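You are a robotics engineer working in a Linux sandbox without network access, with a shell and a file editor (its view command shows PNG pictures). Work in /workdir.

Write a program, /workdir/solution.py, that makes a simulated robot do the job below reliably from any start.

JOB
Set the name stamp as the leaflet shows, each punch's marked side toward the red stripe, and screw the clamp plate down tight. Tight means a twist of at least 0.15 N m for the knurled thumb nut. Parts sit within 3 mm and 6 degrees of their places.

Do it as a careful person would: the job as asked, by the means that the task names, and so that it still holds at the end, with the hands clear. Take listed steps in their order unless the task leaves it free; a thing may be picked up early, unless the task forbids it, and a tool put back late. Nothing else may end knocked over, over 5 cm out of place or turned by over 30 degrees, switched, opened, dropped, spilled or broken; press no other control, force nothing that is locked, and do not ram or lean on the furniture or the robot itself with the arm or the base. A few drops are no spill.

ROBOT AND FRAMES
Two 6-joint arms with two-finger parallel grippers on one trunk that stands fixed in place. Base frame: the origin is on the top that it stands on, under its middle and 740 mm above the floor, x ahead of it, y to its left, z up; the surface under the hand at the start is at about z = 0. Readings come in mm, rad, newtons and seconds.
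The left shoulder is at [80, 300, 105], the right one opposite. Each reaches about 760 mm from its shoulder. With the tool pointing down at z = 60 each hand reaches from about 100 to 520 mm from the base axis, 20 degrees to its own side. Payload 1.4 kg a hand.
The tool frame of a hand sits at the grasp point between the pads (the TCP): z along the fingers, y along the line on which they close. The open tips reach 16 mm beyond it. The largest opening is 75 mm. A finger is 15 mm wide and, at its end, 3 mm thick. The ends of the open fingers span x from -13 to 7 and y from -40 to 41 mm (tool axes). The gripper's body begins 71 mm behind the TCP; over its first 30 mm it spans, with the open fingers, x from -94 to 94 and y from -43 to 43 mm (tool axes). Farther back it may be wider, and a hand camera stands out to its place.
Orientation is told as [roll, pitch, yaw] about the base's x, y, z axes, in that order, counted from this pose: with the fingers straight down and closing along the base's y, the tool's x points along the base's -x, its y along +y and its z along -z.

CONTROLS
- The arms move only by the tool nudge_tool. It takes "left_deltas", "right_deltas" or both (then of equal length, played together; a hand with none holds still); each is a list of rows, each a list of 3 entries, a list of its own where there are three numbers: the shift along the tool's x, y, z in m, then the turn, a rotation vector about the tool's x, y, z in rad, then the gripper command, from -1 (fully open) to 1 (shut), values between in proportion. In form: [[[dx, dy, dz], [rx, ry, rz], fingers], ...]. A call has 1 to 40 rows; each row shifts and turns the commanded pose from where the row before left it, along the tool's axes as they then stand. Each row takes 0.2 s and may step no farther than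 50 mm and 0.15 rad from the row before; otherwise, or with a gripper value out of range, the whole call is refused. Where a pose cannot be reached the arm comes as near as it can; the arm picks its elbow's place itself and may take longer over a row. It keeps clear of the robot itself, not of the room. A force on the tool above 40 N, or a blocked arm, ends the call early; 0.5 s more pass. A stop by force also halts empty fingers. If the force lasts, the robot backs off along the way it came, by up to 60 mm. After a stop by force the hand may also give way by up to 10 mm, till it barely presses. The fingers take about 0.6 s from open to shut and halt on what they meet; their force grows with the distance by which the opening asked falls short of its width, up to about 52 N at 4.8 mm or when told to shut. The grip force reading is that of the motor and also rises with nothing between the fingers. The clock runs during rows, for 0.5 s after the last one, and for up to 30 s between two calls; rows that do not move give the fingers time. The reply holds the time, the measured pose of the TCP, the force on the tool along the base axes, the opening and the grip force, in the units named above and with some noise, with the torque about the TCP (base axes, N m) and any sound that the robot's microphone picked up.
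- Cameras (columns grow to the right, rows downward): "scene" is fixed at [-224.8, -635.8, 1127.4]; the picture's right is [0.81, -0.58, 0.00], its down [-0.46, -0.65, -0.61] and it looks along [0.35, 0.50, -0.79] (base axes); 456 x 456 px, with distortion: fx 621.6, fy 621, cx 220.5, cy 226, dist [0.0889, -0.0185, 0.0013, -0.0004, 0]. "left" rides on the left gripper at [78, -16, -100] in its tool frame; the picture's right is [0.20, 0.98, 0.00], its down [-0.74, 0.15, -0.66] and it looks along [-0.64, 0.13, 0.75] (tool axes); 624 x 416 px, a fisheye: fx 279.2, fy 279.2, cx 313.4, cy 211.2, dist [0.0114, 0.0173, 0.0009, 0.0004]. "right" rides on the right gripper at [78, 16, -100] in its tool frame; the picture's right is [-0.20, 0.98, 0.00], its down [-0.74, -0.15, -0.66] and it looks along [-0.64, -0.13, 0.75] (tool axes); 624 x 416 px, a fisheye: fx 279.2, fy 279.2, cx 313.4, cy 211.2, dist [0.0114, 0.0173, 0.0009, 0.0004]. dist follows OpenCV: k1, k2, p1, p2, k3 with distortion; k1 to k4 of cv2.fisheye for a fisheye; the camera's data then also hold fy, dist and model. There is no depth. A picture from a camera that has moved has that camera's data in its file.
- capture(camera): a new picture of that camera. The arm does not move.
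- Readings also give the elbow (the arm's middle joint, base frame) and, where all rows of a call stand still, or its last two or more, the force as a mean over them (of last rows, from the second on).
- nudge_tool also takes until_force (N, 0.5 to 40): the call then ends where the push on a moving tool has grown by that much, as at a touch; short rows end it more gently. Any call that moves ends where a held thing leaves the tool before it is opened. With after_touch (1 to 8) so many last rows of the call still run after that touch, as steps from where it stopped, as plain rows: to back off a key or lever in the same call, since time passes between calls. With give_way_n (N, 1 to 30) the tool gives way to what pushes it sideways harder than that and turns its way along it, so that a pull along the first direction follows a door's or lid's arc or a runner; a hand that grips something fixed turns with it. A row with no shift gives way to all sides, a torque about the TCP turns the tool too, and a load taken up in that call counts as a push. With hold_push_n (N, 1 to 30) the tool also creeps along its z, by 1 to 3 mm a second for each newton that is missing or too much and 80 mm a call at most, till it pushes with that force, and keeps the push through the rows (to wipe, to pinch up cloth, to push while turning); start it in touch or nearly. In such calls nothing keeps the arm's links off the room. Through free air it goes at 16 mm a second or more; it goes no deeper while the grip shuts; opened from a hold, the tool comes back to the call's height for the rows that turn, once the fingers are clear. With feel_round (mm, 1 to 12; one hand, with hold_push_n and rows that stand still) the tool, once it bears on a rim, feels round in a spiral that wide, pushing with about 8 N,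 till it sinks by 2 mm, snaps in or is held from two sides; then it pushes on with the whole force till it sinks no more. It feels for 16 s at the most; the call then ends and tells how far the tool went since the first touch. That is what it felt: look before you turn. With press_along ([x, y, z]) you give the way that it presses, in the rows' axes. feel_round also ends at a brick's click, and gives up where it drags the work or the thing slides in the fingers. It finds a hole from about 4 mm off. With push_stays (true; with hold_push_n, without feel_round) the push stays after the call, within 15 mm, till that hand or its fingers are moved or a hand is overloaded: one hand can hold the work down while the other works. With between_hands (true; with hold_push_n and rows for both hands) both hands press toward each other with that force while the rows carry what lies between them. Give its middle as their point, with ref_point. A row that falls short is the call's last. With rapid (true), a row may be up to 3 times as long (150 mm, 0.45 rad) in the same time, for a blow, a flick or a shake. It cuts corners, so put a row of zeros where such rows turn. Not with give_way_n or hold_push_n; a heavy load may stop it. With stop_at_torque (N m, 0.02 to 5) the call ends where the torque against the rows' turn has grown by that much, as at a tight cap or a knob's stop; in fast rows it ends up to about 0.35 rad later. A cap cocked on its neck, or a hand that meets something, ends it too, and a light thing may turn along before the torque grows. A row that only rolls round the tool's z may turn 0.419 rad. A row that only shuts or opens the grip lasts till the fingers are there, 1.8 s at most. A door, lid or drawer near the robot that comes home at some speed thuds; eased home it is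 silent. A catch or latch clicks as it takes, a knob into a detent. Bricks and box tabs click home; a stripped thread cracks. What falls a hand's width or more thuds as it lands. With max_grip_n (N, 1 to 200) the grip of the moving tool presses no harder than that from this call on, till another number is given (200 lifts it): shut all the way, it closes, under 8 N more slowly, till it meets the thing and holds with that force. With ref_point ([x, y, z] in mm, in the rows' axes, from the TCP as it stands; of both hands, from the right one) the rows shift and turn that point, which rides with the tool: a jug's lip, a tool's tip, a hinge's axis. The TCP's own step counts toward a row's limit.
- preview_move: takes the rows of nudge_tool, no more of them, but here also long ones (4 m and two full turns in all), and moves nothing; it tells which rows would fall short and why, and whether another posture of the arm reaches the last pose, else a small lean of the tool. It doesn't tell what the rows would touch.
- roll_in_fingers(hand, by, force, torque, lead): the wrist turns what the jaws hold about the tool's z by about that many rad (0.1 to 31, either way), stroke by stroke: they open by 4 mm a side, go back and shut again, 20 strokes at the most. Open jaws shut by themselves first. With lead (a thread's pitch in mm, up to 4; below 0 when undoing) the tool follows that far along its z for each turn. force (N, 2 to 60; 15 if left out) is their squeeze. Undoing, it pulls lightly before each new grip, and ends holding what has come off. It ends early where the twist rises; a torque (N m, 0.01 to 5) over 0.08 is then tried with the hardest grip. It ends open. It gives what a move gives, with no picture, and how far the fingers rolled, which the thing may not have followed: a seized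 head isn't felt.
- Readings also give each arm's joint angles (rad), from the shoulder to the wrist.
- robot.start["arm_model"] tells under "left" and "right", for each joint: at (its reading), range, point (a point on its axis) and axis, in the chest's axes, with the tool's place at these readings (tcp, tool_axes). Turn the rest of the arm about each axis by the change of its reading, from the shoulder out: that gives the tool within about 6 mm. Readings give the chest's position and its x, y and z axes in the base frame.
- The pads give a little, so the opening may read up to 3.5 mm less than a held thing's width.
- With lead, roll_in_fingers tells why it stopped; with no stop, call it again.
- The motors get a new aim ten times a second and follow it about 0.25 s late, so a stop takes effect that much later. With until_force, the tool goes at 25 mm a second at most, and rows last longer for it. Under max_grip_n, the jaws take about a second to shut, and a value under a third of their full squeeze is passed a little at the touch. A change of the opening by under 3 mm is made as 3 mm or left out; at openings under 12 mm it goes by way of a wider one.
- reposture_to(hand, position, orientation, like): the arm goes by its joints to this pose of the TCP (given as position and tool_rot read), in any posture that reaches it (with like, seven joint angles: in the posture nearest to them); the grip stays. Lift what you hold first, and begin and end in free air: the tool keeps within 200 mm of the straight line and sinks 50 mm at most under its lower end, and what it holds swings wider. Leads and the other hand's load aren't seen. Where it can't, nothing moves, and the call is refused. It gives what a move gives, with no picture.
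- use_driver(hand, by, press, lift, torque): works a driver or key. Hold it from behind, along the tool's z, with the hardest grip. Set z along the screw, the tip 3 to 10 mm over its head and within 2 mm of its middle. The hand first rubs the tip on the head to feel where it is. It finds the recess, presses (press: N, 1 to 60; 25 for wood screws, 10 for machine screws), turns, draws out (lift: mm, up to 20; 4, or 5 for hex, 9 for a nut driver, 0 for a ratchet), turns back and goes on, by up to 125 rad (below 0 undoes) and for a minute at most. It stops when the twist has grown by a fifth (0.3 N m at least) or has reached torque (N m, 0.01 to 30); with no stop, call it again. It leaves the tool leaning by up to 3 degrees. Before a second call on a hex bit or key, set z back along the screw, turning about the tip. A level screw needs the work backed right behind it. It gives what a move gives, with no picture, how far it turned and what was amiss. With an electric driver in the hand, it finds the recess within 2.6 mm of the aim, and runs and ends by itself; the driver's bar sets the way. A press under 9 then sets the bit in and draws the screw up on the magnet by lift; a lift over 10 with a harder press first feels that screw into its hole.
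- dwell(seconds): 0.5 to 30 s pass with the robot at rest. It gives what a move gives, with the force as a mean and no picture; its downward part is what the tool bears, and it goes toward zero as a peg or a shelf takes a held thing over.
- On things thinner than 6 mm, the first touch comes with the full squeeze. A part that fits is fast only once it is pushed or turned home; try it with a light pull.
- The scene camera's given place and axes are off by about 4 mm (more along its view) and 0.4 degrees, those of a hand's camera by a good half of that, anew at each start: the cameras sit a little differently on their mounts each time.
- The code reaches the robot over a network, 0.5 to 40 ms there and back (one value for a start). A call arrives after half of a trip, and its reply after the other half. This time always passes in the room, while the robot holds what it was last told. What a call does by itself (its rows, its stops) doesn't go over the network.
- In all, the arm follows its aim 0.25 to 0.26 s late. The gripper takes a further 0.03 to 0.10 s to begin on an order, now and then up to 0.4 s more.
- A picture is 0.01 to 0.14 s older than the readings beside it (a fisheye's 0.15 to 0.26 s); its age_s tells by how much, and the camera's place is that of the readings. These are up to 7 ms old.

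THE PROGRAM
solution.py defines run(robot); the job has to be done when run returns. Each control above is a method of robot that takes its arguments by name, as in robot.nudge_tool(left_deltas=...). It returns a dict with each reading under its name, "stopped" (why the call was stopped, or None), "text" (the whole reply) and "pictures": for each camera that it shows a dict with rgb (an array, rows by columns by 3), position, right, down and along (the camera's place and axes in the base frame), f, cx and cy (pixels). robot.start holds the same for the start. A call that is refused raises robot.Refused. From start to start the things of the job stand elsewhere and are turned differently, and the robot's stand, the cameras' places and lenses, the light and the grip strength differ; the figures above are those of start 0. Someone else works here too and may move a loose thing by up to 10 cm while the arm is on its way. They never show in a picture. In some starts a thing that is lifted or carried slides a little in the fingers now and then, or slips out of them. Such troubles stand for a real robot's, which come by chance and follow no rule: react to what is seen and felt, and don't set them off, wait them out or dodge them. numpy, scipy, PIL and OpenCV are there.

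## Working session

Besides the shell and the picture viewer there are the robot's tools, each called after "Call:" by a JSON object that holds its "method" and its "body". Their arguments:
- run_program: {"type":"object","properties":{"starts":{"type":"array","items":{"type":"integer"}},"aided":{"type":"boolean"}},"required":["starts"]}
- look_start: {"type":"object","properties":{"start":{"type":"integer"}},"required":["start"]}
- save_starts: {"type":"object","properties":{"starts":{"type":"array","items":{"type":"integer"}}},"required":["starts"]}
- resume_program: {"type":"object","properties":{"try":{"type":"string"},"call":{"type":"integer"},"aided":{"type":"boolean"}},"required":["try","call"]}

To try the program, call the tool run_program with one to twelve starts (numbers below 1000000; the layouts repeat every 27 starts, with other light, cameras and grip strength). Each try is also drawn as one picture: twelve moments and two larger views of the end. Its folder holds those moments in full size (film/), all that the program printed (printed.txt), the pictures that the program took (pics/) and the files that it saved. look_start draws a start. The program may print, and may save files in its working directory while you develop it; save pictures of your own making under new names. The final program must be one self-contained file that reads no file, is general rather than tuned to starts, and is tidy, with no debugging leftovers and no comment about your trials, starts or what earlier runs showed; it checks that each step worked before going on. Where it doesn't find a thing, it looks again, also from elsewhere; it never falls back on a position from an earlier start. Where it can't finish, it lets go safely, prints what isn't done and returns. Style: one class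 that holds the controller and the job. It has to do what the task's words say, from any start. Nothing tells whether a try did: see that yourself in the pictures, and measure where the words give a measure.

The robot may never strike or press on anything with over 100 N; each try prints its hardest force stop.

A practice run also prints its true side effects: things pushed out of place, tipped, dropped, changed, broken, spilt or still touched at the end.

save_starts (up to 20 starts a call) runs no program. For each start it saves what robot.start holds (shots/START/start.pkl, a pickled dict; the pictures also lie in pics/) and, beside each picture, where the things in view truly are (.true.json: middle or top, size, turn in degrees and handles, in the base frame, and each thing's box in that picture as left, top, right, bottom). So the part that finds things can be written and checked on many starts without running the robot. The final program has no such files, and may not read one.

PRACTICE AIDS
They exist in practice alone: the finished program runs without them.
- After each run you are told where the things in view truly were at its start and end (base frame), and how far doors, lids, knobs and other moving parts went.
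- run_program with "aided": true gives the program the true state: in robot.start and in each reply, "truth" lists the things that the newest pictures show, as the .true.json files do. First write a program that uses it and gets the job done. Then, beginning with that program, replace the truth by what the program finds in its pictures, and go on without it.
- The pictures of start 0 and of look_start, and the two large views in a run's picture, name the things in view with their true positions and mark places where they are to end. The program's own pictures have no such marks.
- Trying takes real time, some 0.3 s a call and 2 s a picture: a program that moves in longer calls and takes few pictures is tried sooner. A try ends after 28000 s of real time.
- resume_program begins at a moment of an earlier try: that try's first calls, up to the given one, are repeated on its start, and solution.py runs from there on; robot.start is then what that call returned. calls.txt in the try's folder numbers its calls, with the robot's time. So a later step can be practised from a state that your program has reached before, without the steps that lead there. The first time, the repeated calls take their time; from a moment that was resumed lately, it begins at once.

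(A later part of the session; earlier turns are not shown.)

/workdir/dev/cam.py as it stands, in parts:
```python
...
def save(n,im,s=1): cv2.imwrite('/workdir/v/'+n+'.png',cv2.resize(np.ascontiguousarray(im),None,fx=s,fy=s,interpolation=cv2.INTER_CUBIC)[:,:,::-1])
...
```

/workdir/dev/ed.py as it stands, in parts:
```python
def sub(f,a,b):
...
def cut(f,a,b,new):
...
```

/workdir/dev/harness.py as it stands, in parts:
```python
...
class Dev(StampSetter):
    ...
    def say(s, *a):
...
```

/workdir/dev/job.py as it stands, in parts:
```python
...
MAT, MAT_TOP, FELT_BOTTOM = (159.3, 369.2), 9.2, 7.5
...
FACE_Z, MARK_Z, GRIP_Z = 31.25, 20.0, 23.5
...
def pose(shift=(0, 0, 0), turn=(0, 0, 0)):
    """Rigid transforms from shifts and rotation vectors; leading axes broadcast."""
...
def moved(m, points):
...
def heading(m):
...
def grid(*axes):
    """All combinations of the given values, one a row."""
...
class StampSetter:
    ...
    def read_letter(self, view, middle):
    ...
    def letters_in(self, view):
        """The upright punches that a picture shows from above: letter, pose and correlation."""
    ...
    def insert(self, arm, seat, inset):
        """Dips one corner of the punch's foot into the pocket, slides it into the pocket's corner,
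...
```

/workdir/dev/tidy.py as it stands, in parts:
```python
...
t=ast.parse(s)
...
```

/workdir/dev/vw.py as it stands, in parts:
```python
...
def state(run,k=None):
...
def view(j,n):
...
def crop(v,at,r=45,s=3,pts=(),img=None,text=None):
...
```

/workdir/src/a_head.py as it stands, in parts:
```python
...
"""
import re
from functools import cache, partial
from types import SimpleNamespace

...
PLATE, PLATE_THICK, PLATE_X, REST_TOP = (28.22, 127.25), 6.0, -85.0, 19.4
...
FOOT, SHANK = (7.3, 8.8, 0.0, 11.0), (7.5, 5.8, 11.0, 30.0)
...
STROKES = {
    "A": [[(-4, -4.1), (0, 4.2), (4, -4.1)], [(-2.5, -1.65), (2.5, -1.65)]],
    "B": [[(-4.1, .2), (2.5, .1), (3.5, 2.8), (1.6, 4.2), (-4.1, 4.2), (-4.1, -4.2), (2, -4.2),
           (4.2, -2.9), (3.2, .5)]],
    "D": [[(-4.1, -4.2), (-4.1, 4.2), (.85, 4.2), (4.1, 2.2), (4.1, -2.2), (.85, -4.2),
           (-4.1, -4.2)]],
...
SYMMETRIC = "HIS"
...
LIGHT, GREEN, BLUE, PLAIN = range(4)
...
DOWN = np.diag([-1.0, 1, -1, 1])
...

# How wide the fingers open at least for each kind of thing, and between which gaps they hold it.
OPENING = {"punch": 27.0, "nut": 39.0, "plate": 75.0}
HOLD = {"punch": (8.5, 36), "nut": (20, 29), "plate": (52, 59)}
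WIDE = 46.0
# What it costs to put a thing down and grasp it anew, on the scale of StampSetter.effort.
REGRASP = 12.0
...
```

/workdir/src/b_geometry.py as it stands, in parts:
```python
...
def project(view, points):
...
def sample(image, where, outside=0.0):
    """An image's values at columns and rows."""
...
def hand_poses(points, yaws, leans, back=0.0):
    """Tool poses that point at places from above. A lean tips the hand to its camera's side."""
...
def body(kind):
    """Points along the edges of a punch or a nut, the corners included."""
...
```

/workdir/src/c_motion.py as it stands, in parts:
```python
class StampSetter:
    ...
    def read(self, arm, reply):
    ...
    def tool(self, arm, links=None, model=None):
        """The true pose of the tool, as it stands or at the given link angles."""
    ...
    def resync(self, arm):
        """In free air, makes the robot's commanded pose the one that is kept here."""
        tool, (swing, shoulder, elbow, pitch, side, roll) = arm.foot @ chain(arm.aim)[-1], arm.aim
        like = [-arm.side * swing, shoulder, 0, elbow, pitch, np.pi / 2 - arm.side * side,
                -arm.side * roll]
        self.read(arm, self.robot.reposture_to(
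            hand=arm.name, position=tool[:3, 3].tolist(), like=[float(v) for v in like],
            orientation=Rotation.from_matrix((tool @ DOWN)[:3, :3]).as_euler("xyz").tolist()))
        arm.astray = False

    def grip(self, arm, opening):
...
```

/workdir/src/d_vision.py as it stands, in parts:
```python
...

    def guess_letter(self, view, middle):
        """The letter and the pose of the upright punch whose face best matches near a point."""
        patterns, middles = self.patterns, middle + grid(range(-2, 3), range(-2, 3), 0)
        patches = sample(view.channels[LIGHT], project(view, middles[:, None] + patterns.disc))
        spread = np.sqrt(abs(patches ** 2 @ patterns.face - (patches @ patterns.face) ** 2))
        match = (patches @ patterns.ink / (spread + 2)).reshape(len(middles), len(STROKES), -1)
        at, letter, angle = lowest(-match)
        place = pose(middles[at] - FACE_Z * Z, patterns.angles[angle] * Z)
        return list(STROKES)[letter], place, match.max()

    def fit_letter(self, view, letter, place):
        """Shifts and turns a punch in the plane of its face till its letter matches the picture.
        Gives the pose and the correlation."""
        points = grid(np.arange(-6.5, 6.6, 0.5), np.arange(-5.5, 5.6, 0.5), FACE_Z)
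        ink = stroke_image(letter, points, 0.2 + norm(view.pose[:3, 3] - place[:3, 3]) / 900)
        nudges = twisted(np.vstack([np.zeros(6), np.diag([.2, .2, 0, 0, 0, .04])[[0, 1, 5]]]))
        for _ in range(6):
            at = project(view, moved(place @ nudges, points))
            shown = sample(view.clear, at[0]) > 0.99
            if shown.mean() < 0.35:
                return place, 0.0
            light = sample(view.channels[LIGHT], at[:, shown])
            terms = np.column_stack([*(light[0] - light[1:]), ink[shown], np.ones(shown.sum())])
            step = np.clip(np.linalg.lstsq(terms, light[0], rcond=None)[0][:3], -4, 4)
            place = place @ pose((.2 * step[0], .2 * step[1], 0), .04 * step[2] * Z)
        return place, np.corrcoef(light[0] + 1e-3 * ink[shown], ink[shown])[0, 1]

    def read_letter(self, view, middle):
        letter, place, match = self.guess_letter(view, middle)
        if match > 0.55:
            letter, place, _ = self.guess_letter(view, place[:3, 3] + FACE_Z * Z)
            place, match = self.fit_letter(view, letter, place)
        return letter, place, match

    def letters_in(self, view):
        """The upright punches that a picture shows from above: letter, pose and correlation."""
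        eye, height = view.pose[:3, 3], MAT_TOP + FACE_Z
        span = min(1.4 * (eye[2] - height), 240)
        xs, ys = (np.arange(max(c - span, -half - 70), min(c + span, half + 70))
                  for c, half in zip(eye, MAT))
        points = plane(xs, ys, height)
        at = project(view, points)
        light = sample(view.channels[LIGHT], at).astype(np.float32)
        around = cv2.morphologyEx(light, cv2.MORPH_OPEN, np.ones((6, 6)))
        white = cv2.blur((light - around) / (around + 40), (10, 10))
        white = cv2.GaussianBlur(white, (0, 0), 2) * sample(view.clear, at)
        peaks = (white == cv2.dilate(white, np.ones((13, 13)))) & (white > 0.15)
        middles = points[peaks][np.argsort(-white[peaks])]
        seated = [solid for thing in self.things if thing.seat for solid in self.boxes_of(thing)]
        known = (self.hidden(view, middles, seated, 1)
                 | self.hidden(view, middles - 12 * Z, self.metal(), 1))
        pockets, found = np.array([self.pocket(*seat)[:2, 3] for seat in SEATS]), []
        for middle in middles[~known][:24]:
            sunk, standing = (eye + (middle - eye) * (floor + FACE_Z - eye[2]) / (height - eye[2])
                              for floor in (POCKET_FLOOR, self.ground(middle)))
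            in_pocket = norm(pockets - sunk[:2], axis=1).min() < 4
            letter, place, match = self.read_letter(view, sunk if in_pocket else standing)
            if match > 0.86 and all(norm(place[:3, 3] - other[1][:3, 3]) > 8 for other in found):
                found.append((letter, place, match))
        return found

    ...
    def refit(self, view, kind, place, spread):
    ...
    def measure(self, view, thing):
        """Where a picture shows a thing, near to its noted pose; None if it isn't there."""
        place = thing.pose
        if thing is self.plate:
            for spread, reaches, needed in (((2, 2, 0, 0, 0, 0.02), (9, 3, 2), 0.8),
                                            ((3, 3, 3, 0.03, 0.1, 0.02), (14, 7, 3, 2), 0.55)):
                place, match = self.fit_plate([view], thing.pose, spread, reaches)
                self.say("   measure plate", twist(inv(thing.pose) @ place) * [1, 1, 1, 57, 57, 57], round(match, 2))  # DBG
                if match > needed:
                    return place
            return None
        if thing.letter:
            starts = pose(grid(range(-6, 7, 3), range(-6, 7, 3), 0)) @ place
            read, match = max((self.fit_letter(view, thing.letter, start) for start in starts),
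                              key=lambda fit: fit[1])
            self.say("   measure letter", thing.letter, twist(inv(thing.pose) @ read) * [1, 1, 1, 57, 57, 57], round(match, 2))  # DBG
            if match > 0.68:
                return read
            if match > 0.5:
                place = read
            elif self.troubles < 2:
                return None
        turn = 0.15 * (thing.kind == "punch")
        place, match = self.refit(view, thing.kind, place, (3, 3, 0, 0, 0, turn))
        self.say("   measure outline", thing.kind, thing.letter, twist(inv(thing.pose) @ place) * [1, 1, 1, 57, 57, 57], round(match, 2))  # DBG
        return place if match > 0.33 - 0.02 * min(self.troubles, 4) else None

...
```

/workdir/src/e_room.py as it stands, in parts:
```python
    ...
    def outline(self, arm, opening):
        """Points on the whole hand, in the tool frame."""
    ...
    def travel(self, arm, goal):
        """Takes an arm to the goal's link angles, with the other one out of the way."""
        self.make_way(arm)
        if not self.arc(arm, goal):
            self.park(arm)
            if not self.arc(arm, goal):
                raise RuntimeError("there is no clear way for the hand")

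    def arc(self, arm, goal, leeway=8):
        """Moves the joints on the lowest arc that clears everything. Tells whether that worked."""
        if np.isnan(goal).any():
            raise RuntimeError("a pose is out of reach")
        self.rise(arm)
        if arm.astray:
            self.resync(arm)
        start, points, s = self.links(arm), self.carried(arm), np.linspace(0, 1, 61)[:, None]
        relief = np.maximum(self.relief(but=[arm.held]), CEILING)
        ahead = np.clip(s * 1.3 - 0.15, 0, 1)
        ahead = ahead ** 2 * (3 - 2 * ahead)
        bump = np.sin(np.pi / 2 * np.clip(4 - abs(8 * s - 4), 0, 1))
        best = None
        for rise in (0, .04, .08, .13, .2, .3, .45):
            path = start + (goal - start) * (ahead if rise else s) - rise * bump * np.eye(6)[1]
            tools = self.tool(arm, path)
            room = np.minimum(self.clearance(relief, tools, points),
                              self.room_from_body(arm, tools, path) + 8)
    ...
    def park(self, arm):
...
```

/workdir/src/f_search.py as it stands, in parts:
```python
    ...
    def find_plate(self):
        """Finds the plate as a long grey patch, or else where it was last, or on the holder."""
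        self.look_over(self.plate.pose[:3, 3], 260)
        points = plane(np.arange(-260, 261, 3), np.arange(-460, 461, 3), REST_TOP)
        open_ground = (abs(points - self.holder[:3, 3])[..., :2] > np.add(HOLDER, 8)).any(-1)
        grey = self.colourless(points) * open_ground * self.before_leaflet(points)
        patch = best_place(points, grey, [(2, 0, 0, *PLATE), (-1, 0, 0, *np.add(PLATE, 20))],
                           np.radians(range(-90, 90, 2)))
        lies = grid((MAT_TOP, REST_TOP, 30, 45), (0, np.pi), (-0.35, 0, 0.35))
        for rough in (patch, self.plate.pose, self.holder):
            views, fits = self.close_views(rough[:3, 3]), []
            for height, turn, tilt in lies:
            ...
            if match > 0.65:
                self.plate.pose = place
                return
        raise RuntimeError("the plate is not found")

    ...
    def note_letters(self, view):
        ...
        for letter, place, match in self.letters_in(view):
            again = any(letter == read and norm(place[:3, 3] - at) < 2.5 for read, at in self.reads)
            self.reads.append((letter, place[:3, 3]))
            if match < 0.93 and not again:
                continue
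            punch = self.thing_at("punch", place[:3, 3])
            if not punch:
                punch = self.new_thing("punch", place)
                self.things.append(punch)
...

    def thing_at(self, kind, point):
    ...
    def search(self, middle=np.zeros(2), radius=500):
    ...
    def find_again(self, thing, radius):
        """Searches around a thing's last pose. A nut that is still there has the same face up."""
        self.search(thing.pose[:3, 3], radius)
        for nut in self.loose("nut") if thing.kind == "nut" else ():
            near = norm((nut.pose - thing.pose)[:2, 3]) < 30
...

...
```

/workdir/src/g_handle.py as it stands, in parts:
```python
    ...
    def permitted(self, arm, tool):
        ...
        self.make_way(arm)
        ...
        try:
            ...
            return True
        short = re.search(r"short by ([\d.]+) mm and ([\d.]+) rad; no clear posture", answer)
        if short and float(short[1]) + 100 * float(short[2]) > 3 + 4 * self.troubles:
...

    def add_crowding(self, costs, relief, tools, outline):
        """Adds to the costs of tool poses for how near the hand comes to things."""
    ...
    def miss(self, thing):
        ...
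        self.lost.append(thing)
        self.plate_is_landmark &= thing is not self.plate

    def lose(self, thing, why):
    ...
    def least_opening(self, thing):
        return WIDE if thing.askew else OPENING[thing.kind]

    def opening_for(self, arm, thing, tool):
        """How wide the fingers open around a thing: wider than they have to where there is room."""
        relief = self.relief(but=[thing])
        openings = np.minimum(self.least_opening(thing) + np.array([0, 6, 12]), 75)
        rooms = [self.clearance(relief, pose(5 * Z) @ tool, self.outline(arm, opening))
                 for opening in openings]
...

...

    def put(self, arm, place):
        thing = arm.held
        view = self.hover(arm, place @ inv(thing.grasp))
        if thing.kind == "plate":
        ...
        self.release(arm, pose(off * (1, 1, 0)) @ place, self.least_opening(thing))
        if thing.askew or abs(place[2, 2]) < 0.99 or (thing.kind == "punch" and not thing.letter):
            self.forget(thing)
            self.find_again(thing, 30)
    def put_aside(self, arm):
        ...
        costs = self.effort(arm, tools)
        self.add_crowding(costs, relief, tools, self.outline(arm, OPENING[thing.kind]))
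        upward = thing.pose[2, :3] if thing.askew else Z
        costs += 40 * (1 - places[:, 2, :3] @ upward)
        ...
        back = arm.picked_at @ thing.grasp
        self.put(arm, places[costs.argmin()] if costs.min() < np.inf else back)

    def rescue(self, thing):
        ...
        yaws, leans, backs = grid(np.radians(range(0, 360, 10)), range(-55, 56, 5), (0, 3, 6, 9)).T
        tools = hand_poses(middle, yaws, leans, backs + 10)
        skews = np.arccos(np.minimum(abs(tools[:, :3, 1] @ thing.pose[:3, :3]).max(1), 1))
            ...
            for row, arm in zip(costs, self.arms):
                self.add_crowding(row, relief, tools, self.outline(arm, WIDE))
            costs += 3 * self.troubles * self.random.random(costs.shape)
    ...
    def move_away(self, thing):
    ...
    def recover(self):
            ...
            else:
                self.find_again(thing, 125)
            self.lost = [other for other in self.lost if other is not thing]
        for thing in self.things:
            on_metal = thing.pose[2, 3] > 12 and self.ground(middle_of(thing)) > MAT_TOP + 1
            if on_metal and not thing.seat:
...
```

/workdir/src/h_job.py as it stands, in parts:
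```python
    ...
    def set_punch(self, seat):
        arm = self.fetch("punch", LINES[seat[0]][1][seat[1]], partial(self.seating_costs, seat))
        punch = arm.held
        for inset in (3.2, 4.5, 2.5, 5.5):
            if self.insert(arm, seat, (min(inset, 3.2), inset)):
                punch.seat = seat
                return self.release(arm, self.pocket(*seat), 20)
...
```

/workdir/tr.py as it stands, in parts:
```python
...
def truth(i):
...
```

View /workdir/runs/027_start101/film.png

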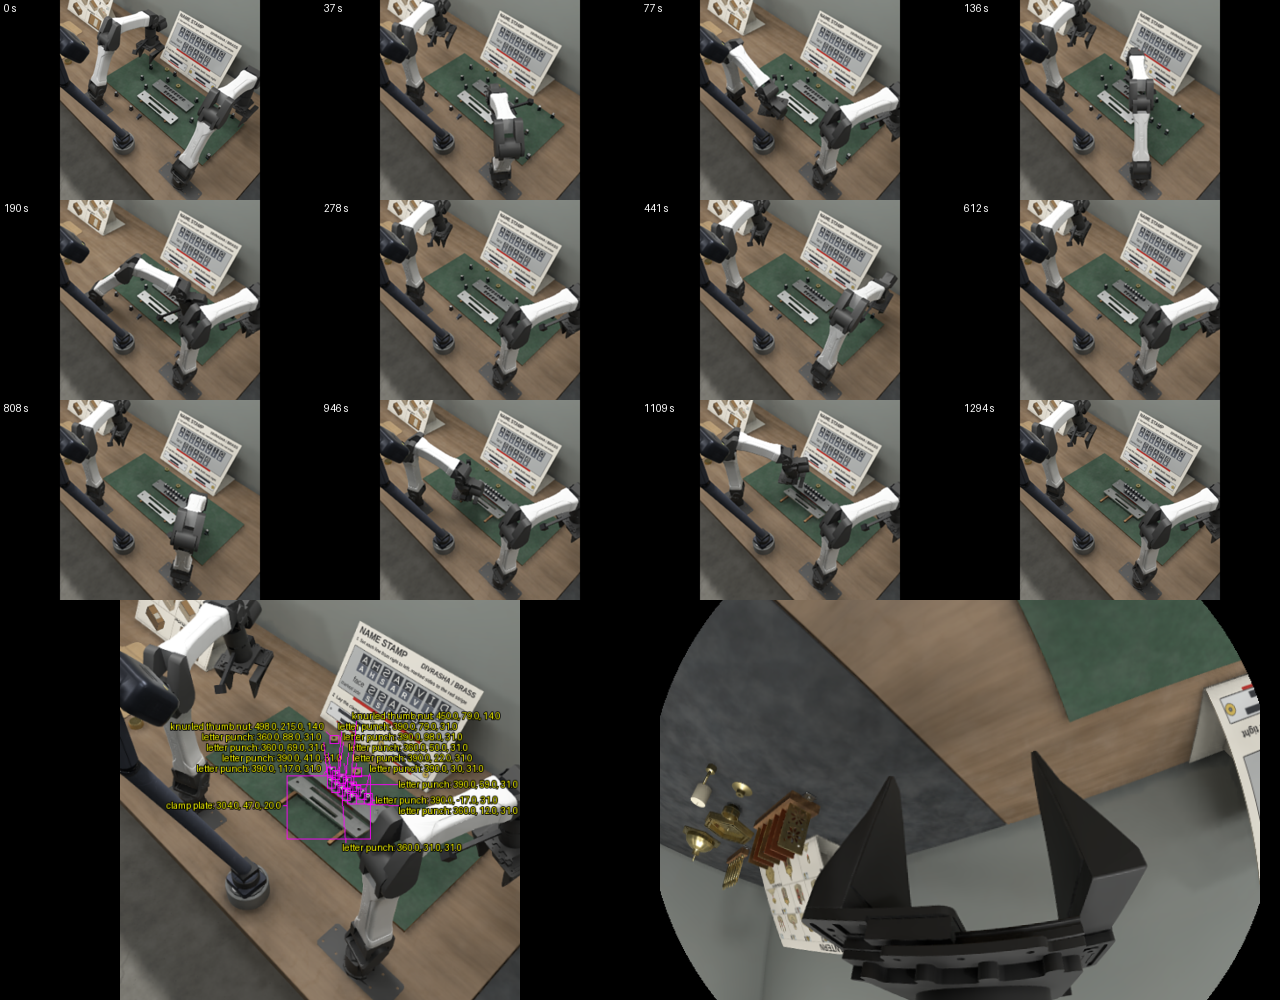

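```bash
cd /workdir && cat > /tmp/a.py <<'EOF'
import sys; sys.path.insert(0,'dev')
from vw import *
j=state('027_start96',1)
ims=[]
for n,p in ((59,(-119,-261,40)),(69,(-80,-234,40)),(71,(-80,-234,40)),(73,(-80,-234,40)),(77,(-80,-234,40)),(87,(-82,-172,40)),(89,(-82,-172,40)),(91,(-82,-172,40)),(94,(-82,-172,40)),(144,(112,-89,40)),(147,(112,-89,40))):
    if n not in j.rec: print('no',n); continue
    v=view(j,n); ims.append(crop(v,p,40,4))
    print(n,[(l,P[:3,3].round(),round(heading(P)*57.3),round(m,2)) for l,P,m in j.letters_in(v)])
    l,P,m=j.read_letter(v,np.array([p[0],p[1],MAT_TOP+FACE_Z])); print('    ',l,P[:3,3].round(),round(heading(P)*57.3),round(m,2), [(t['name'],t['middle'],t['turn_deg'] if 'turn_deg' in t else t) for t in v.truth if 'letter' in t['name'] and norm(moved(v.tool*0+j.base,[t['middle']])[0][:2]-p[:2])<25][:1])
print([n for n in j.rec if n<150])
cam.save('a',cam.grid(ims,4))
EOF
python3 /tmp/a.py
```

```text
59 [('D', array([-119., -261.,    9.]), -121, np.float64(0.98)), ('I', array([-23., -52.,  28.]), 94, np.float64(0.86)), ('K', array([ -19., -276.,    9.]), -84, np.float64(0.94))]Traceback (most recent call last):
  File "/tmp/a.py", line 9, in <module>
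    l,P,m=j.read_letter(v,np.array([p[0],p[1],MAT_TOP+FACE_Z])); print('    ',l,P[:3,3].round(),round(heading(P)*57.3),round(m,2), [(t['name'],t['middle'],t['turn_deg'] if 'turn_deg' in t else t) for t in v.truth if 'letter' in t['name'] and norm(moved(v.tool*0+j.base,[t['middle']])[0][:2]-p[:2])<25][:1])
                                                                                                                                                                                                                                                                              ~^^^^^^^^^^
KeyError: 'middle'
```

View /workdir/v/a.png

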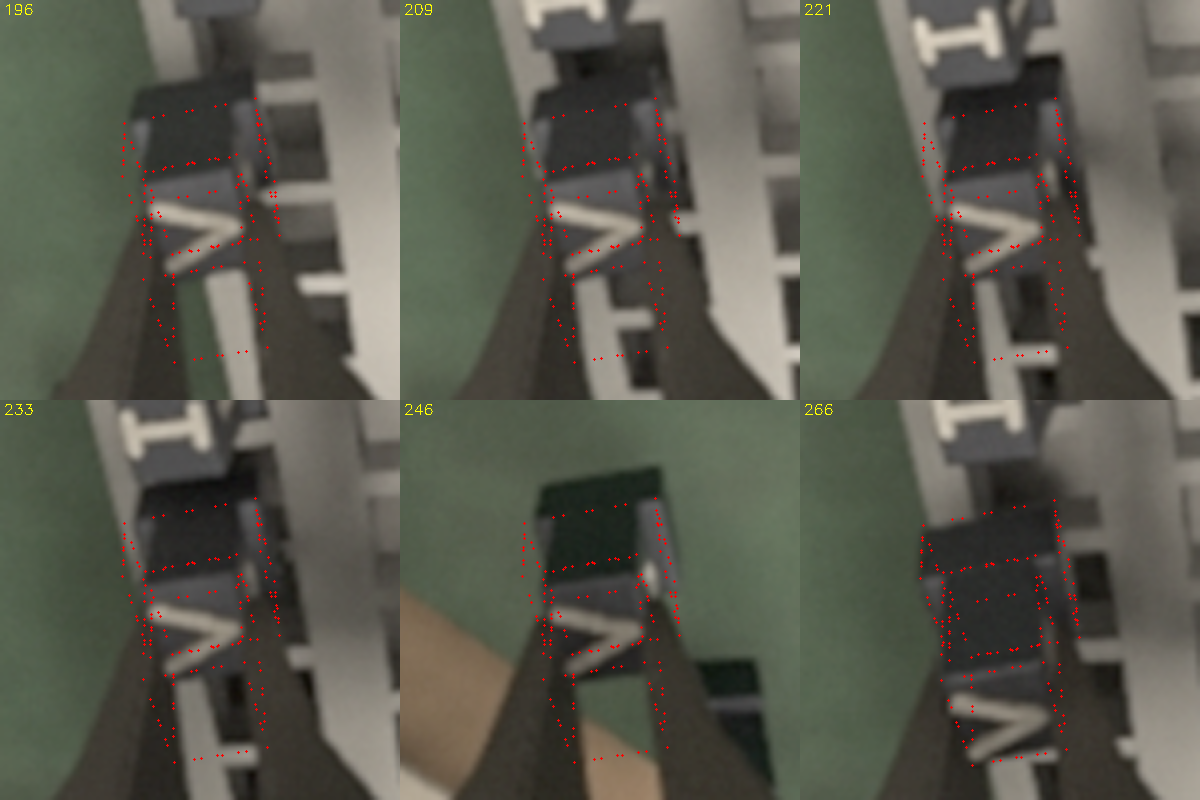

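```bash
cd /workdir && cat > /tmp/a.py <<'EOF'
import sys; sys.path.insert(0,'dev')
from vw import *
j=state('027_start96',1)
ims=[]
print([n for n in j.rec if n<150])
for n in [n for n in j.rec if 56<n<150]:
    p=(-119,-261,40) if n<61 else (-80,-234,40) if 67<n<80 else (-82,-172,40) if 85<n<96 else (112,-89,40) if n>142 else None
    if p is None: continue
    v=view(j,n); ims.append(crop(v,p,40,4))
    print(n,[(l,P[:3,3].round(),round(heading(P)*57.3),round(float(m),2)) for l,P,m in j.letters_in(v)])
    l,P,m=j.read_letter(v,np.array([p[0],p[1],MAT_TOP+FACE_Z])); print('    ',l,P[:3,3].round(),round(heading(P)*57.3),round(m,2))
print(v.truth[0])
cam.save('a',cam.grid(ims,4))
EOF
python3 /tmp/a.py
```

```text
[7, 9, 11, 14, 16, 18, 20, 22, 24, 26, 28, 30, 33, 35, 37, 39, 41, 43, 45, 47, 49, 51, 54, 56, 59, 65, 71, 73, 77, 83, 89, 91, 94, 100, 111, 121, 130, 140, 147]
59 [('D', array([-119., -261.,    9.]), -121, 0.98), ('I', array([-23., -52.,  28.]), 94, 0.86), ('K', array([ -19., -276.,    9.]), -84, 0.94)]
     D [-119. -261.    9.] -121 0.98
71 [('D', array([ -80., -233.,    9.]), -49, 0.91), ('K', array([ -19., -276.,    9.]), -85, 0.96), ('A', array([-108., -355.,    9.]), -104, 0.98)]
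     D [ -80. -234.    9.] 51 0.97
73 [('K', array([ -19., -276.,    9.]), -85, 0.98), ('E', array([ -19., -180.,    9.]), -84, 0.97), ('A', array([-108., -355.,    9.]), -105, 0.98), ('I', array([ 22., -62.,  28.]), 93, 0.86)]
     D [ -80. -234.    9.] 51 0.91
77 [('D', array([ -80., -234.,    9.]), 50, 0.98), ('L', array([ -19., -228.,    9.]), -91, 0.99), ('E', array([ -19., -180.,    9.]), -83, 0.96), ('K', array([ -19., -276.,    9.]), -85, 0.93), ('A', array([-108., -355.,    9.]), -106, 0.93)]
     D [ -80. -234.    9.] 50 0.98
89 [('K', array([ -19., -276.,    9.]), -85, 0.99), ('D', array([ -82., -173.,    9.]), 80, 0.91), ('E', array([ -19., -180.,    9.]), -86, 0.95)]
     D [ -82. -173.    9.] -179 0.98
91 [('K', array([ -19., -276.,    9.]), -85, 0.97), ('D', array([ -82., -172.,    9.]), -76, 0.91), ('L', array([ -19., -228.,    9.]), -92, 0.97), ('E', array([ -19., -180.,    9.]), -85, 0.88)]
     D [ -82. -172.    9.] -179 0.98
94 [('E', array([ -19., -180.,    9.]), -84, 0.98), ('D', array([ -82., -173.,    9.]), 179, 0.95)]
     D [ -82. -173.    9.] 179 0.95
147 [('B', array([-28., -22.,   9.]), 56, 0.98), ('D', array([112., -90.,   9.]), 131, 0.97)]
     D [112. -90.   9.] 131 0.97
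{'name': 'letter punch', 'centre': [457.0, -39.0, 25.0], 'size': [15.0, 18.0, 31.0], 'yaw': 130.0, 'tilt': 0, 'foot_top_z': [9.0, 40.0]}
```

View /workdir/v/a.png

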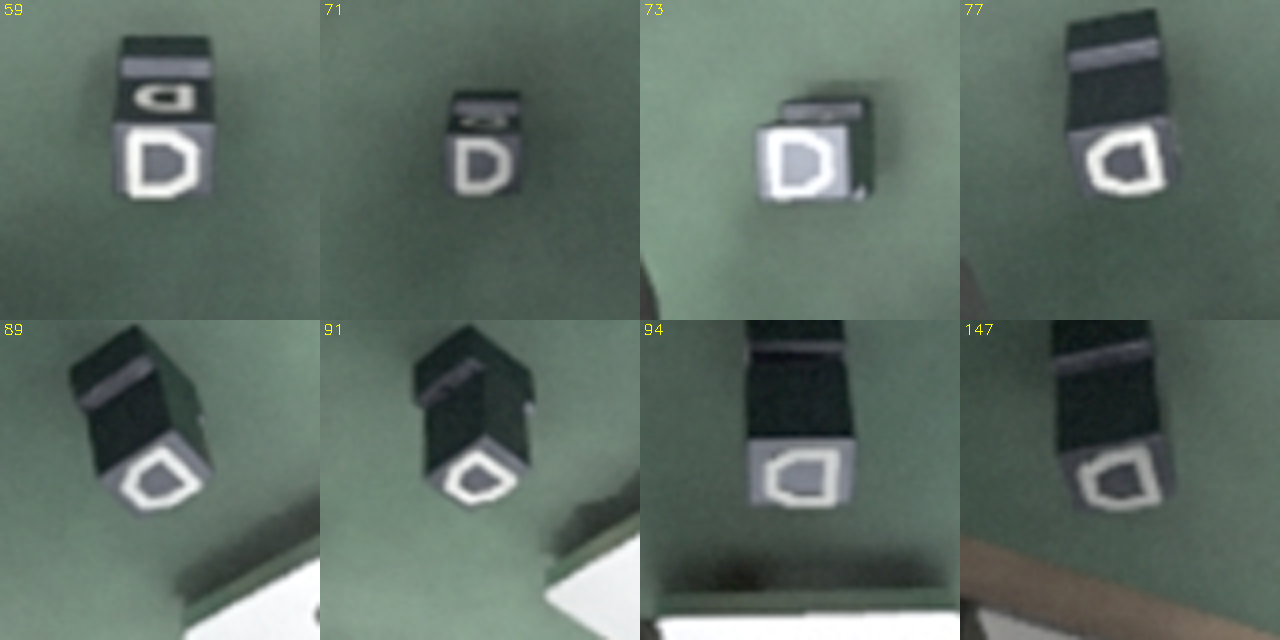

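```bash
cd /workdir && cat > /tmp/a.py <<'EOF'
import sys; sys.path.insert(0,'dev')
from vw import *
j=state('027_start96',1); j.things=[]
ims=[]
for n in [n for n in j.rec if n<57]:
    v=view(j,n)
    r=[(l,P[:3,3].round(),round(heading(P)*57.3),round(float(m),2)) for l,P,m in j.letters_in(v) if norm(P[:2,3]-(-135,-264))<6]
    if r: print(n,r); ims.append(crop(v,(-135,-264,40),40,5,[moved(pose(r[0][1]),[FACE_Z*Z])]))
cam.save('b',cam.grid(ims,3))
EOF
python3 /tmp/a.py
```

```text
56 [('L', array([-135., -264.,    9.]), 149, 0.94)]
```

View /workdir/v/b.png

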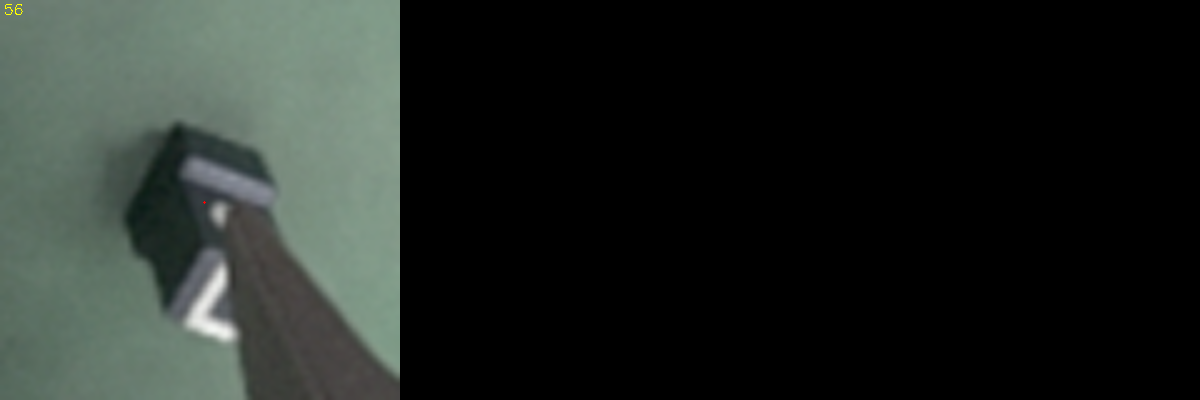

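```bash
cd /workdir && cat > /tmp/t2.py <<'EOF'
import sys; sys.path.insert(0,'dev')
from ed import *
A,B,C,D,E,F,G,H='a_head.py','b_geometry.py','c_motion.py','d_vision.py','e_room.py','f_search.py','g_handle.py','h_job.py'
cut(D,'    def guess_letter(','    def fit_letter(','''    def guess_letters(self, view, middle):
        """The letters and poses of upright punches whose faces match near a point, with their
        correlations, the best first."""
        patterns, middles = self.patterns, middle + grid(range(-2, 3), range(-2, 3), 0)
        patches = sample(view.channels[LIGHT], project(view, middles[:, None] + patterns.disc))
        spread = np.sqrt(abs(patches ** 2 @ patterns.face - (patches @ patterns.face) ** 2))
        match = (patches @ patterns.ink / (spread + 2)).reshape(len(middles), len(STROKES), -1)
        best, at = match.max(0), middles[match.argmax(0)] - FACE_Z * Z
        peaks = np.argwhere(best == ndimage.maximum_filter1d(best, 9, mode="wrap"))
        return [(list(STROKES)[i], pose(at[i, k], patterns.angles[k] * Z), best[i, k])
                for i, k in sorted(peaks, key=lambda peak: -best[tuple(peak)])[:6]]

''')
cut(D,'    def read_letter(','    def letters_in(','''    def read_letter(self, view, middle):
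        """The letter, pose and correlation of the upright punch whose face lies near a point.
        The correlation is 0 where the face is not wholly seen."""
        letter, place, match = self.guess_letters(view, middle)[0]
        if match > 0.55:
            guesses = self.guess_letters(view, place[:3, 3] + FACE_Z * Z)
            letter, place, match = max(((letter, *self.fit_letter(view, letter, place))
                                        for letter, place, _ in guesses), key=lambda fit: fit[2])
        face = moved(place, grid((-5, 0, 5), (-5, 0, 5), FACE_Z))
        return letter, place, match * (sample(view.clear, project(view, face)).min() > 0.99)

''')
EOF
python3 /tmp/t2.py && sh build.sh && cat > dev/t_read.py <<'EOF'
import sys; sys.path.insert(0,'dev')
from vw import *
run=sys.argv[1]
j=state(run,1); known=[(t.letter,t.pose.copy()) for t in j.things if t.letter]; j.things=[]
last=int(sorted(glob.glob(f'runs/{run}/ck_01*'))[0][:-4].split('_')[-1])
rows=[];T=0;N=0
for n in [n for n in j.rec if n<=last]:
    v=view(j,n); t0=time.time(); found=j.letters_in(v); T+=time.time()-t0; N+=1
    for l,P,m in found:
        k=[(kl,kP) for kl,kP in known if norm(kP[:2,3]-P[:2,3])<6]
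        if not k: print(run,n,'PHANTOM',l,P[:3,3].round(),round(m,2)); continue
        a=(heading(P)-heading(k[0][1])+np.pi)%(2*np.pi)-np.pi
        if l in SYMMETRIC: a=(a+np.pi/2)%np.pi-np.pi/2
        if l!=k[0][0] or abs(a)>.2: print(run,n,'WRONG',l,k[0][0],round(a*57),round(m,2),P[:3,3].round())
        rows.append(m)
print(run,len(rows),np.percentile(rows,[5,25,50]),'t/view %.2f'%(T/N))
EOF
for s in 89 90 91 96; do python3 dev/t_read.py 027_start$s & done; wait;  for s in 92 94 101 103; do python3 dev/t_read.py 027_start$s & done; wait; nproc
```

```text
027_start89 51 [0.89 0.92 0.95] t/view 2.98
027_start90 24 PHANTOM L [213. -96.   0.] 0.88
027_start90 28 PHANTOM L [220. 109.   0.] 0.86
027_start90 66 [0.92 0.96 0.97] t/view 3.44
027_start96 24 PHANTOM V [-159.  177.    9.] 0.96
027_start96 64 [0.89 0.94 0.95] t/view 3.49
027_start91 20 PHANTOM I [ 30. -52.  28.] 0.86
027_start91 39 PHANTOM L [215. 174.  -0.] 0.88
027_start91 63 [0.91 0.95 0.97] t/view 3.52
027_start101 14 PHANTOM L [-123. -371.    0.] 0.86
027_start101 24 PHANTOM V [-175.  204.    0.] 0.88
027_start101 28 PHANTOM I [ 16. -66.  28.] 0.86
027_start101 28 PHANTOM I [ 16. -19.  28.] 0.86
027_start101 28 PHANTOM I [ 16. -50.  28.] 0.87
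027_start101 39 PHANTOM L [212. 198.   0.] 0.87
027_start101 41 PHANTOM L [209.  -9.   0.] 0.86
027_start101 50 PHANTOM I [ -2. -69.  28.] 0.86
027_start101 56 [0.89 0.94 0.96] t/view 3.23
027_start103 11 PHANTOM A [-154.   21.    9.] 0.86
027_start103 51 PHANTOM V [-151.   76.    9.] 0.9
027_start103 57 [0.9  0.95 0.96] t/view 3.21
027_start92 20 PHANTOM I [32. -2. 28.] 0.87
027_start92 20 PHANTOM I [ 33. -34.  28.] 0.86
027_start92 52 PHANTOM I [ 25. -76.  28.] 0.86
027_start92 52 PHANTOM I [ -1. -52.  28.] 0.86
027_start92 68 [0.91 0.95 0.97] t/view 3.56
027_start94 61 [0.9  0.93 0.96] t/view 3.27
2
```

```bash
cd /workdir && cat > /tmp/t2.py <<'EOF'
import sys; sys.path.insert(0,'dev')
from ed import *
A,B,C,D,E,F,G,H='a_head.py','b_geometry.py','c_motion.py','d_vision.py','e_room.py','f_search.py','g_handle.py','h_job.py'
sub(D,'''        peaks = np.argwhere(best == ndimage.maximum_filter1d(best, 9, mode="wrap"))
''','''        peaks = np.argwhere(best >= np.maximum(ndimage.maximum_filter1d(best, 9, mode="wrap"),
                                               best.max() - 0.15))
''')
sub(D,'''        if match > 0.55:
            guesses''','''        if match > 0.6:
            guesses''')
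EOF
python3 /tmp/t2.py && sh build.sh && cat > dev/t_read.py <<'EOF'
import sys; sys.path.insert(0,'dev')
from vw import *
for run in sys.argv[1:]:
  j=state(run,1); known=[(t.letter,t.pose.copy()) for t in j.things if t.letter]; j.things=[]
  last=int(sorted(glob.glob(f'runs/{run}/ck_01*'))[0][:-4].split('_')[-1])
  rows=[];T=0;N=0
  for n in [n for n in j.rec if n<=last]:
    v=view(j,n); t0=time.process_time(); found=j.letters_in(v); T+=time.process_time()-t0; N+=1
    for l,P,m in found:
        o=j.refit(v,'punch',P,(1,1,0,0,0,.03))[1]
        k=[(kl,kP) for kl,kP in known if norm(kP[:2,3]-P[:2,3])<8]
        if not k: print(run,n,'PHANTOM',l,P[:3,3].round(),round(m,2),'outline %.2f'%o, 'dist %.0f'%norm(v.pose[:3,3]-P[:3,3])); continue
        a=(heading(P)-heading(k[0][1])+np.pi)%(2*np.pi)-np.pi
        if l in SYMMETRIC: a=(a+np.pi/2)%np.pi-np.pi/2
        if l!=k[0][0] or abs(a)>.2: print(run,n,'WRONG',l,k[0][0],round(a*57),round(m,2),P[:3,3].round())
        rows.append((m,o))
  print(run,len(rows),np.percentile(rows,[0,5,25,50],axis=0).T.tolist().__repr__()[:0],np.percentile(rows,[0,5,25,50],axis=0).T.ravel(),'t/view %.2f'%(T/N))
EOF
export OMP_NUM_THREADS=1 OPENBLAS_NUM_THREADS=1; python3 dev/t_read.py 027_start{89,90,91,96} > /tmp/o1 & python3 dev/t_read.py 027_start{92,94,101,103} > /tmp/o2; wait; cat /tmp/o1 /tmp/o2
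```

```text
027_start89 51  [0.86 0.89 0.92 0.95 0.37 0.4  0.45 0.5 ] t/view 0.23
027_start90 24 PHANTOM L [213. -96.   0.] 0.88 outline 0.06 dist 321
027_start90 28 PHANTOM L [220. 109.   0.] 0.86 outline 0.09 dist 290
027_start90 65  [0.87 0.92 0.96 0.97 0.28 0.36 0.47 0.5 ] t/view 0.24
027_start91 20 PHANTOM I [ 30. -52.  28.] 0.86 outline 0.11 dist 305
027_start91 39 PHANTOM L [215. 174.  -0.] 0.88 outline 0.15 dist 286
027_start91 63  [0.9  0.91 0.95 0.97 0.35 0.42 0.45 0.48] t/view 0.28
027_start96 63  [0.87 0.91 0.94 0.96 0.29 0.39 0.46 0.49] t/view 0.28
027_start92 20 PHANTOM I [32. -2. 28.] 0.87 outline 0.20 dist 282
027_start92 20 PHANTOM I [ 33. -34.  28.] 0.86 outline 0.18 dist 260
027_start92 52 PHANTOM I [ 25. -76.  28.] 0.86 outline 0.10 dist 284
027_start92 52 PHANTOM I [ -1. -52.  28.] 0.86 outline 0.19 dist 292
027_start92 68  [0.9  0.91 0.95 0.97 0.27 0.4  0.44 0.49] t/view 0.24
027_start94 59  [0.87 0.9  0.93 0.96 0.12 0.37 0.44 0.5 ] t/view 0.23
027_start101 14 PHANTOM L [-123. -371.    0.] 0.86 outline 0.09 dist 225
027_start101 24 PHANTOM V [-175.  204.    0.] 0.88 outline 0.39 dist 269
027_start101 28 PHANTOM I [ 16. -66.  28.] 0.86 outline 0.10 dist 276
027_start101 28 PHANTOM I [ 16. -19.  28.] 0.86 outline 0.10 dist 303
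027_start101 39 PHANTOM L [212. 198.   0.] 0.87 outline 0.19 dist 290
027_start101 41 PHANTOM L [209.  -9.   0.] 0.86 outline 0.14 dist 283
027_start101 50 PHANTOM I [ -2. -69.  28.] 0.86 outline 0.20 dist 284
027_start101 56  [0.87 0.89 0.94 0.96 0.36 0.38 0.44 0.49] t/view 0.23
027_start103 11 PHANTOM A [-154.   21.    9.] 0.86 outline 0.36 dist 218
027_start103 51 PHANTOM V [-151.   76.    9.] 0.9 outline 0.37 dist 243
027_start103 57  [0.87 0.9  0.95 0.96 0.41 0.41 0.45 0.5 ] t/view 0.19
```

```bash
cd /workdir && cat > /tmp/t3.py <<'EOF'
import sys; sys.path.insert(0,'dev')
from ed import *
A,B,C,D,E,F,G,H='a_head.py','b_geometry.py','c_motion.py','d_vision.py','e_room.py','f_search.py','g_handle.py','h_job.py'
# reading
sub(F,'''            again = any(letter == read and norm(place[:3, 3] - at) < 2.5 for read, at in self.reads)
            self.reads.append((letter, place[:3, 3]))
            if match < 0.93 and not again:
                continue
            punch = self.thing_at("punch", place[:3, 3])
            if not punch:
''','''            again = any(letter == read and norm((place - other)[:3, 3]) < 2.5
                        and abs(place[:3, 0] @ other[:3, 0]) > 0.98 for read, other in self.reads)
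            self.reads.append((letter, place))
            if match < 0.93 and not again:
                continue
            punch = self.thing_at("punch", place[:3, 3])
            if not punch:
                if self.refit(view, "punch", place, (1, 1, 0, 0, 0, 0.03))[1] < 0.25:
                    continue
''')
sub(D,'''            if match > 0.68:
                return read
''','''            if self.read_letter(view, read[:3, 3] + FACE_Z * Z)[2] > max(match + 0.04, 0.9):
                return None
            if match > 0.68:
                return read
''')
sub(H,'''        punch = arm.held
        for inset in (3.2''','''        punch = arm.held
        if arm.gap > 2 * SHANK[1] + 1:
            raise RuntimeError("the punch is not held by the broad sides of its shank")
        for inset in (3.2''')
# putting aside, plate rescue
sub(A,'''WIDE = 46.0
''','''# The same for a thing that is taken askew out of a corner; the plate is taken through its slots.
ASKEW_OPENING = {"punch": 46.0, "nut": 46.0, "plate": 26.0}
''')
sub(A,'''# How wide the fingers open at least for each kind of thing, and between which gaps they hold it.
OPENING = {"punch": 27.0, "nut": 39.0, "plate": 75.0}
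HOLD = {"punch": (8.5, 36), "nut": (20, 29), "plate": (52, 59)}
''','''# Between which gaps the fingers hold each kind of thing, and how wide they open for it at least.
HOLD = {"punch": (8.5, 36), "nut": (20, 29), "plate": (52, 59)}
OPENING = {"punch": 27.0, "nut": 39.0, "plate": 75.0}
''')
sub(G,'return WIDE if thing.askew else OPENING[thing.kind]','return (ASKEW_OPENING if thing.askew else OPENING)[thing.kind]')
sub(G,'''        relief = self.relief(but=[thing])
        openings = np.minimum(self.least_opening(thing) + np.array([0, 6, 12]), 75)
''','''        relief = self.relief(but=[thing])
        openings = self.least_opening(thing) + np.array([0] if thing is self.plate else [0, 6, 12])
''')
sub(G,'''        self.plate_is_landmark &= thing is not self.plate
''','''        self.plate_is_landmark &= thing is not self.plate
''')
sub(G,'''    def put(self, arm, place):
        thing = arm.held
''','''    def put(self, arm, place, doubtful=False):
        """Puts what a hand holds down. Where its pose is in doubt, it is looked at anew."""
        thing = arm.held
''')
sub(G,'''        if thing.askew or abs(place[2, 2]) < 0.99 or (thing.kind == "punch" and not thing.letter):
''','''        if doubtful or abs(place[2, 2]) < 0.99 or (thing.kind == "punch" and not thing.letter):
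''')
sub(G,'''        self.put(arm, places[costs.argmin()] if costs.min() < np.inf else back)
''','''        self.put(arm, places[costs.argmin()] if costs.min() < np.inf else back, doubtful=True)
''')
sub(G,'''        self.add_crowding(costs, relief, tools, self.outline(arm, OPENING[thing.kind]))
''','''        self.add_crowding(costs, relief, tools, self.outline(arm, self.least_opening(thing)))
''')
cut(G,'''        if thing is self.plate:
            self.lose(thing, "can't be reached")
''','''        tools = hand_poses(middle''','''        if thing is self.plate:
            middle = moved(thing.pose, [PLATE_THICK / 2 * Z])[0]
            yaws = heading(thing.pose) + np.radians((90, 270))
        else:
            points = moved(thing.pose, body(thing.kind))
            middle = np.maximum(points.mean(0), (-np.inf, -np.inf, points[:, 2].max() - 8))
            yaws = np.radians(range(0, 360, 10))
        yaws, leans, backs = grid(yaws, range(-55, 56, 5), (0, 3, 6, 9)).T
        relief, opening = self.relief(but=[thing]), ASKEW_OPENING[thing.kind]
''')
sub(G,'self.outline(arm, WIDE))','self.outline(arm, opening))')
sub(G,'''            if thing is self.plate:
                self.find_plate()
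            else:
                self.find_again(thing, 125)
''','''            self.find_again(thing, 125)
''')
sub(G,'''        for thing in self.things:
            on_metal =''','''        if not self.plate.seat and self.plate.pose[2, 3] > REST_TOP + 3:
            self.move_away(self.plate)
        for thing in self.things:
            on_metal =''')
sub(F,'''        self.search(thing.pose[:3, 3], radius)
        for nut''','''        if thing is self.plate:
            return self.find_plate()
        self.search(thing.pose[:3, 3], radius)
        for nut''')
sub(F,'''                self.plate.pose = place
                return
''','''                self.plate.pose, self.plate.askew = place, False
                return
''')
# resync
sub(C,'''        """In free air, makes the robot's commanded pose the one that is kept here."""
''','''        """In free air, makes the robot's commanded pose the one that is kept here. The robot
        refuses that where the hand is too near to its body; the arm is then still astray."""
''')
sub(C,'''        self.read(arm, self.robot.reposture_to(
            hand=arm.name, position=tool[:3, 3].tolist(), like=[float(v) for v in like],
            orientation=Rotation.from_matrix((tool @ DOWN)[:3, :3]).as_euler("xyz").tolist()))
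        arm.astray = False
''','''        with suppress(self.robot.Refused):
            self.read(arm, self.robot.reposture_to(
                hand=arm.name, position=tool[:3, 3].tolist(), like=[float(v) for v in like],
                orientation=Rotation.from_matrix((tool @ DOWN)[:3, :3]).as_euler("xyz").tolist()))
            arm.astray = False
''')
sub(A,'import re\n','import re\nfrom contextlib import suppress\n')
sub(E,'''        if not self.arc(arm, goal):
            self.park(arm)
''','''        if not self.arc(arm, goal) or arm.astray:
            self.park(arm)
''')
EOF
python3 /tmp/t3.py && sh build.sh final; cat dev/sc1.py; ls dev/sc*.py; ls runs/027_start92 runs/027_start101 | grep ck_
```

```text
1921 lines


class Sabotage(Dev):
    """odd seeds: drops punches over holder and plate; even seeds: drops the plate"""
    done = ()

    def drop(s, arm, xy):
        tool = s.tool(arm)
        goal = pose(np.r_[xy - arm.held.pose[:2, 3], 0]) @ tool
        s.hover(arm, goal)
        s.say("SABOTAGE", arm.held.kind, arm.held.letter, arm.held.pose[:3, 3])
        s.grip(arm, 75 if arm.held.kind == "plate" else 40)
        raise RuntimeError("sabotage")

    @property
    def rng(s):
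        return np.random.default_rng(int(abs(s.robot.start["left_position"][0]) * 10) + s.count)

    @property
    def plates(s):
        return int(os.getcwd().split("start")[-1].split("/")[0]) % 2 == 0 if "start" in os.getcwd() else int(abs(s.robot.start["left_position"][0]) * 10) % 2 == 0

    def insert(s, arm, seat, inset):
        if seat[1] >= 2 and seat not in s.done:
            s.done += (seat,)
            r = s.rng
            s.drop(arm, np.array([r.choice([30, -85]) + r.uniform(-22, 22), -arm.side * r.uniform(-100, 20)]))
        return super().insert(arm, seat, inset)

    def check_lines(s):
        pass

    def fetch(s, kind, letter, finish):
        arm = super().fetch(kind, letter, finish)
        if kind == "plate" and len(s.done) < 4:
            s.done += (0,)
            r = s.rng
            s.drop(arm, np.array([r.uniform(-120, 10), r.uniform(-50, 50)]))
        if kind == "nut" and len(s.done) < 6:
            s.done += (0,)
            r = s.rng
            s.drop(arm, np.array([r.uniform(15, 45), arm.side * r.uniform(0, 110)]))
        return arm

    def open_steps(s):
        steps = super().open_steps()
        if s.plates:
            return [t for t in steps if not t[0].startswith("punch") and "right" not in t[0]]
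        return [t for t in steps if "survey" in t[0] or "line 1" in t[0]]


Scenario, LIMIT = Sabotage, 1100
dev/sc1.py
dev/sc2.py
dev/sc3.py
ck_00_0.pkl
ck_01_55.pkl
ck_02_74.pkl
ck_03_115.pkl
ck_04_149.pkl
ck_05_169.pkl
ck_06_187.pkl
ck_07_212.pkl
ck_08_233.pkl
ck_09_250.pkl
ck_10_268.pkl
ck_11_300.pkl
ck_12_359.pkl
ck_13_391.pkl
ck_14_452.pkl
ck_15_467.pkl
ck_16_492.pkl
ck_17_522.pkl
ck_18_547.pkl
ck_19_573.pkl
ck_20_598.pkl
ck_21_627.pkl
ck_22_652.pkl
ck_00_0.pkl
ck_01_52.pkl
ck_02_56.pkl
ck_03_59.pkl
ck_04_62.pkl
ck_05_65.pkl
ck_06_68.pkl
ck_07_71.pkl
ck_08_74.pkl
ck_09_77.pkl
ck_10_78.pkl
ck_11_79.pkl
ck_12_80.pkl
```

```bash
cd /workdir && cat > /tmp/t4.py <<'EOF'
import sys; sys.path.insert(0,'dev')
from ed import *
A,B,C,D,E,F,G,H='a_head.py','b_geometry.py','c_motion.py','d_vision.py','e_room.py','f_search.py','g_handle.py','h_job.py'
sub(E,'''        if not self.arc(arm, goal) or arm.astray:
''','''        if not self.arc(arm, goal):
''')
sub(E,'''            self.resync(arm)
        start, points''','''            self.resync(arm)
        if arm.astray and leeway < np.inf:
            return False
        start, points''')
sub(G,'''        short = re.search(''','''        self.say("   preview", len(aims), answer[:600])  # DBG
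        short = re.search(''')
EOF
python3 /tmp/t4.py && cat > dev/sc_r.py <<'EOF'
RESUME, LIMIT = "/workdir/runs/027_start92/ck_01_52.pkl", 330
EOF
sh build.sh dev dev/sc_r.py; cat dev/sc2.py | tail -5; grep -n RESUME dev/sc*.py
```

```text
            e2 = twist(inv(goal) @ s.tool(arm))[:3]
            s.say("DESC", arm.name, "roll %.1f" % arm.q[5], e0, e1, e2)


Scenario, LIMIT = Descents, 480
dev/sc_r.py:1:RESUME, LIMIT = "/workdir/runs/027_start92/ck_01_52.pkl", 330
```

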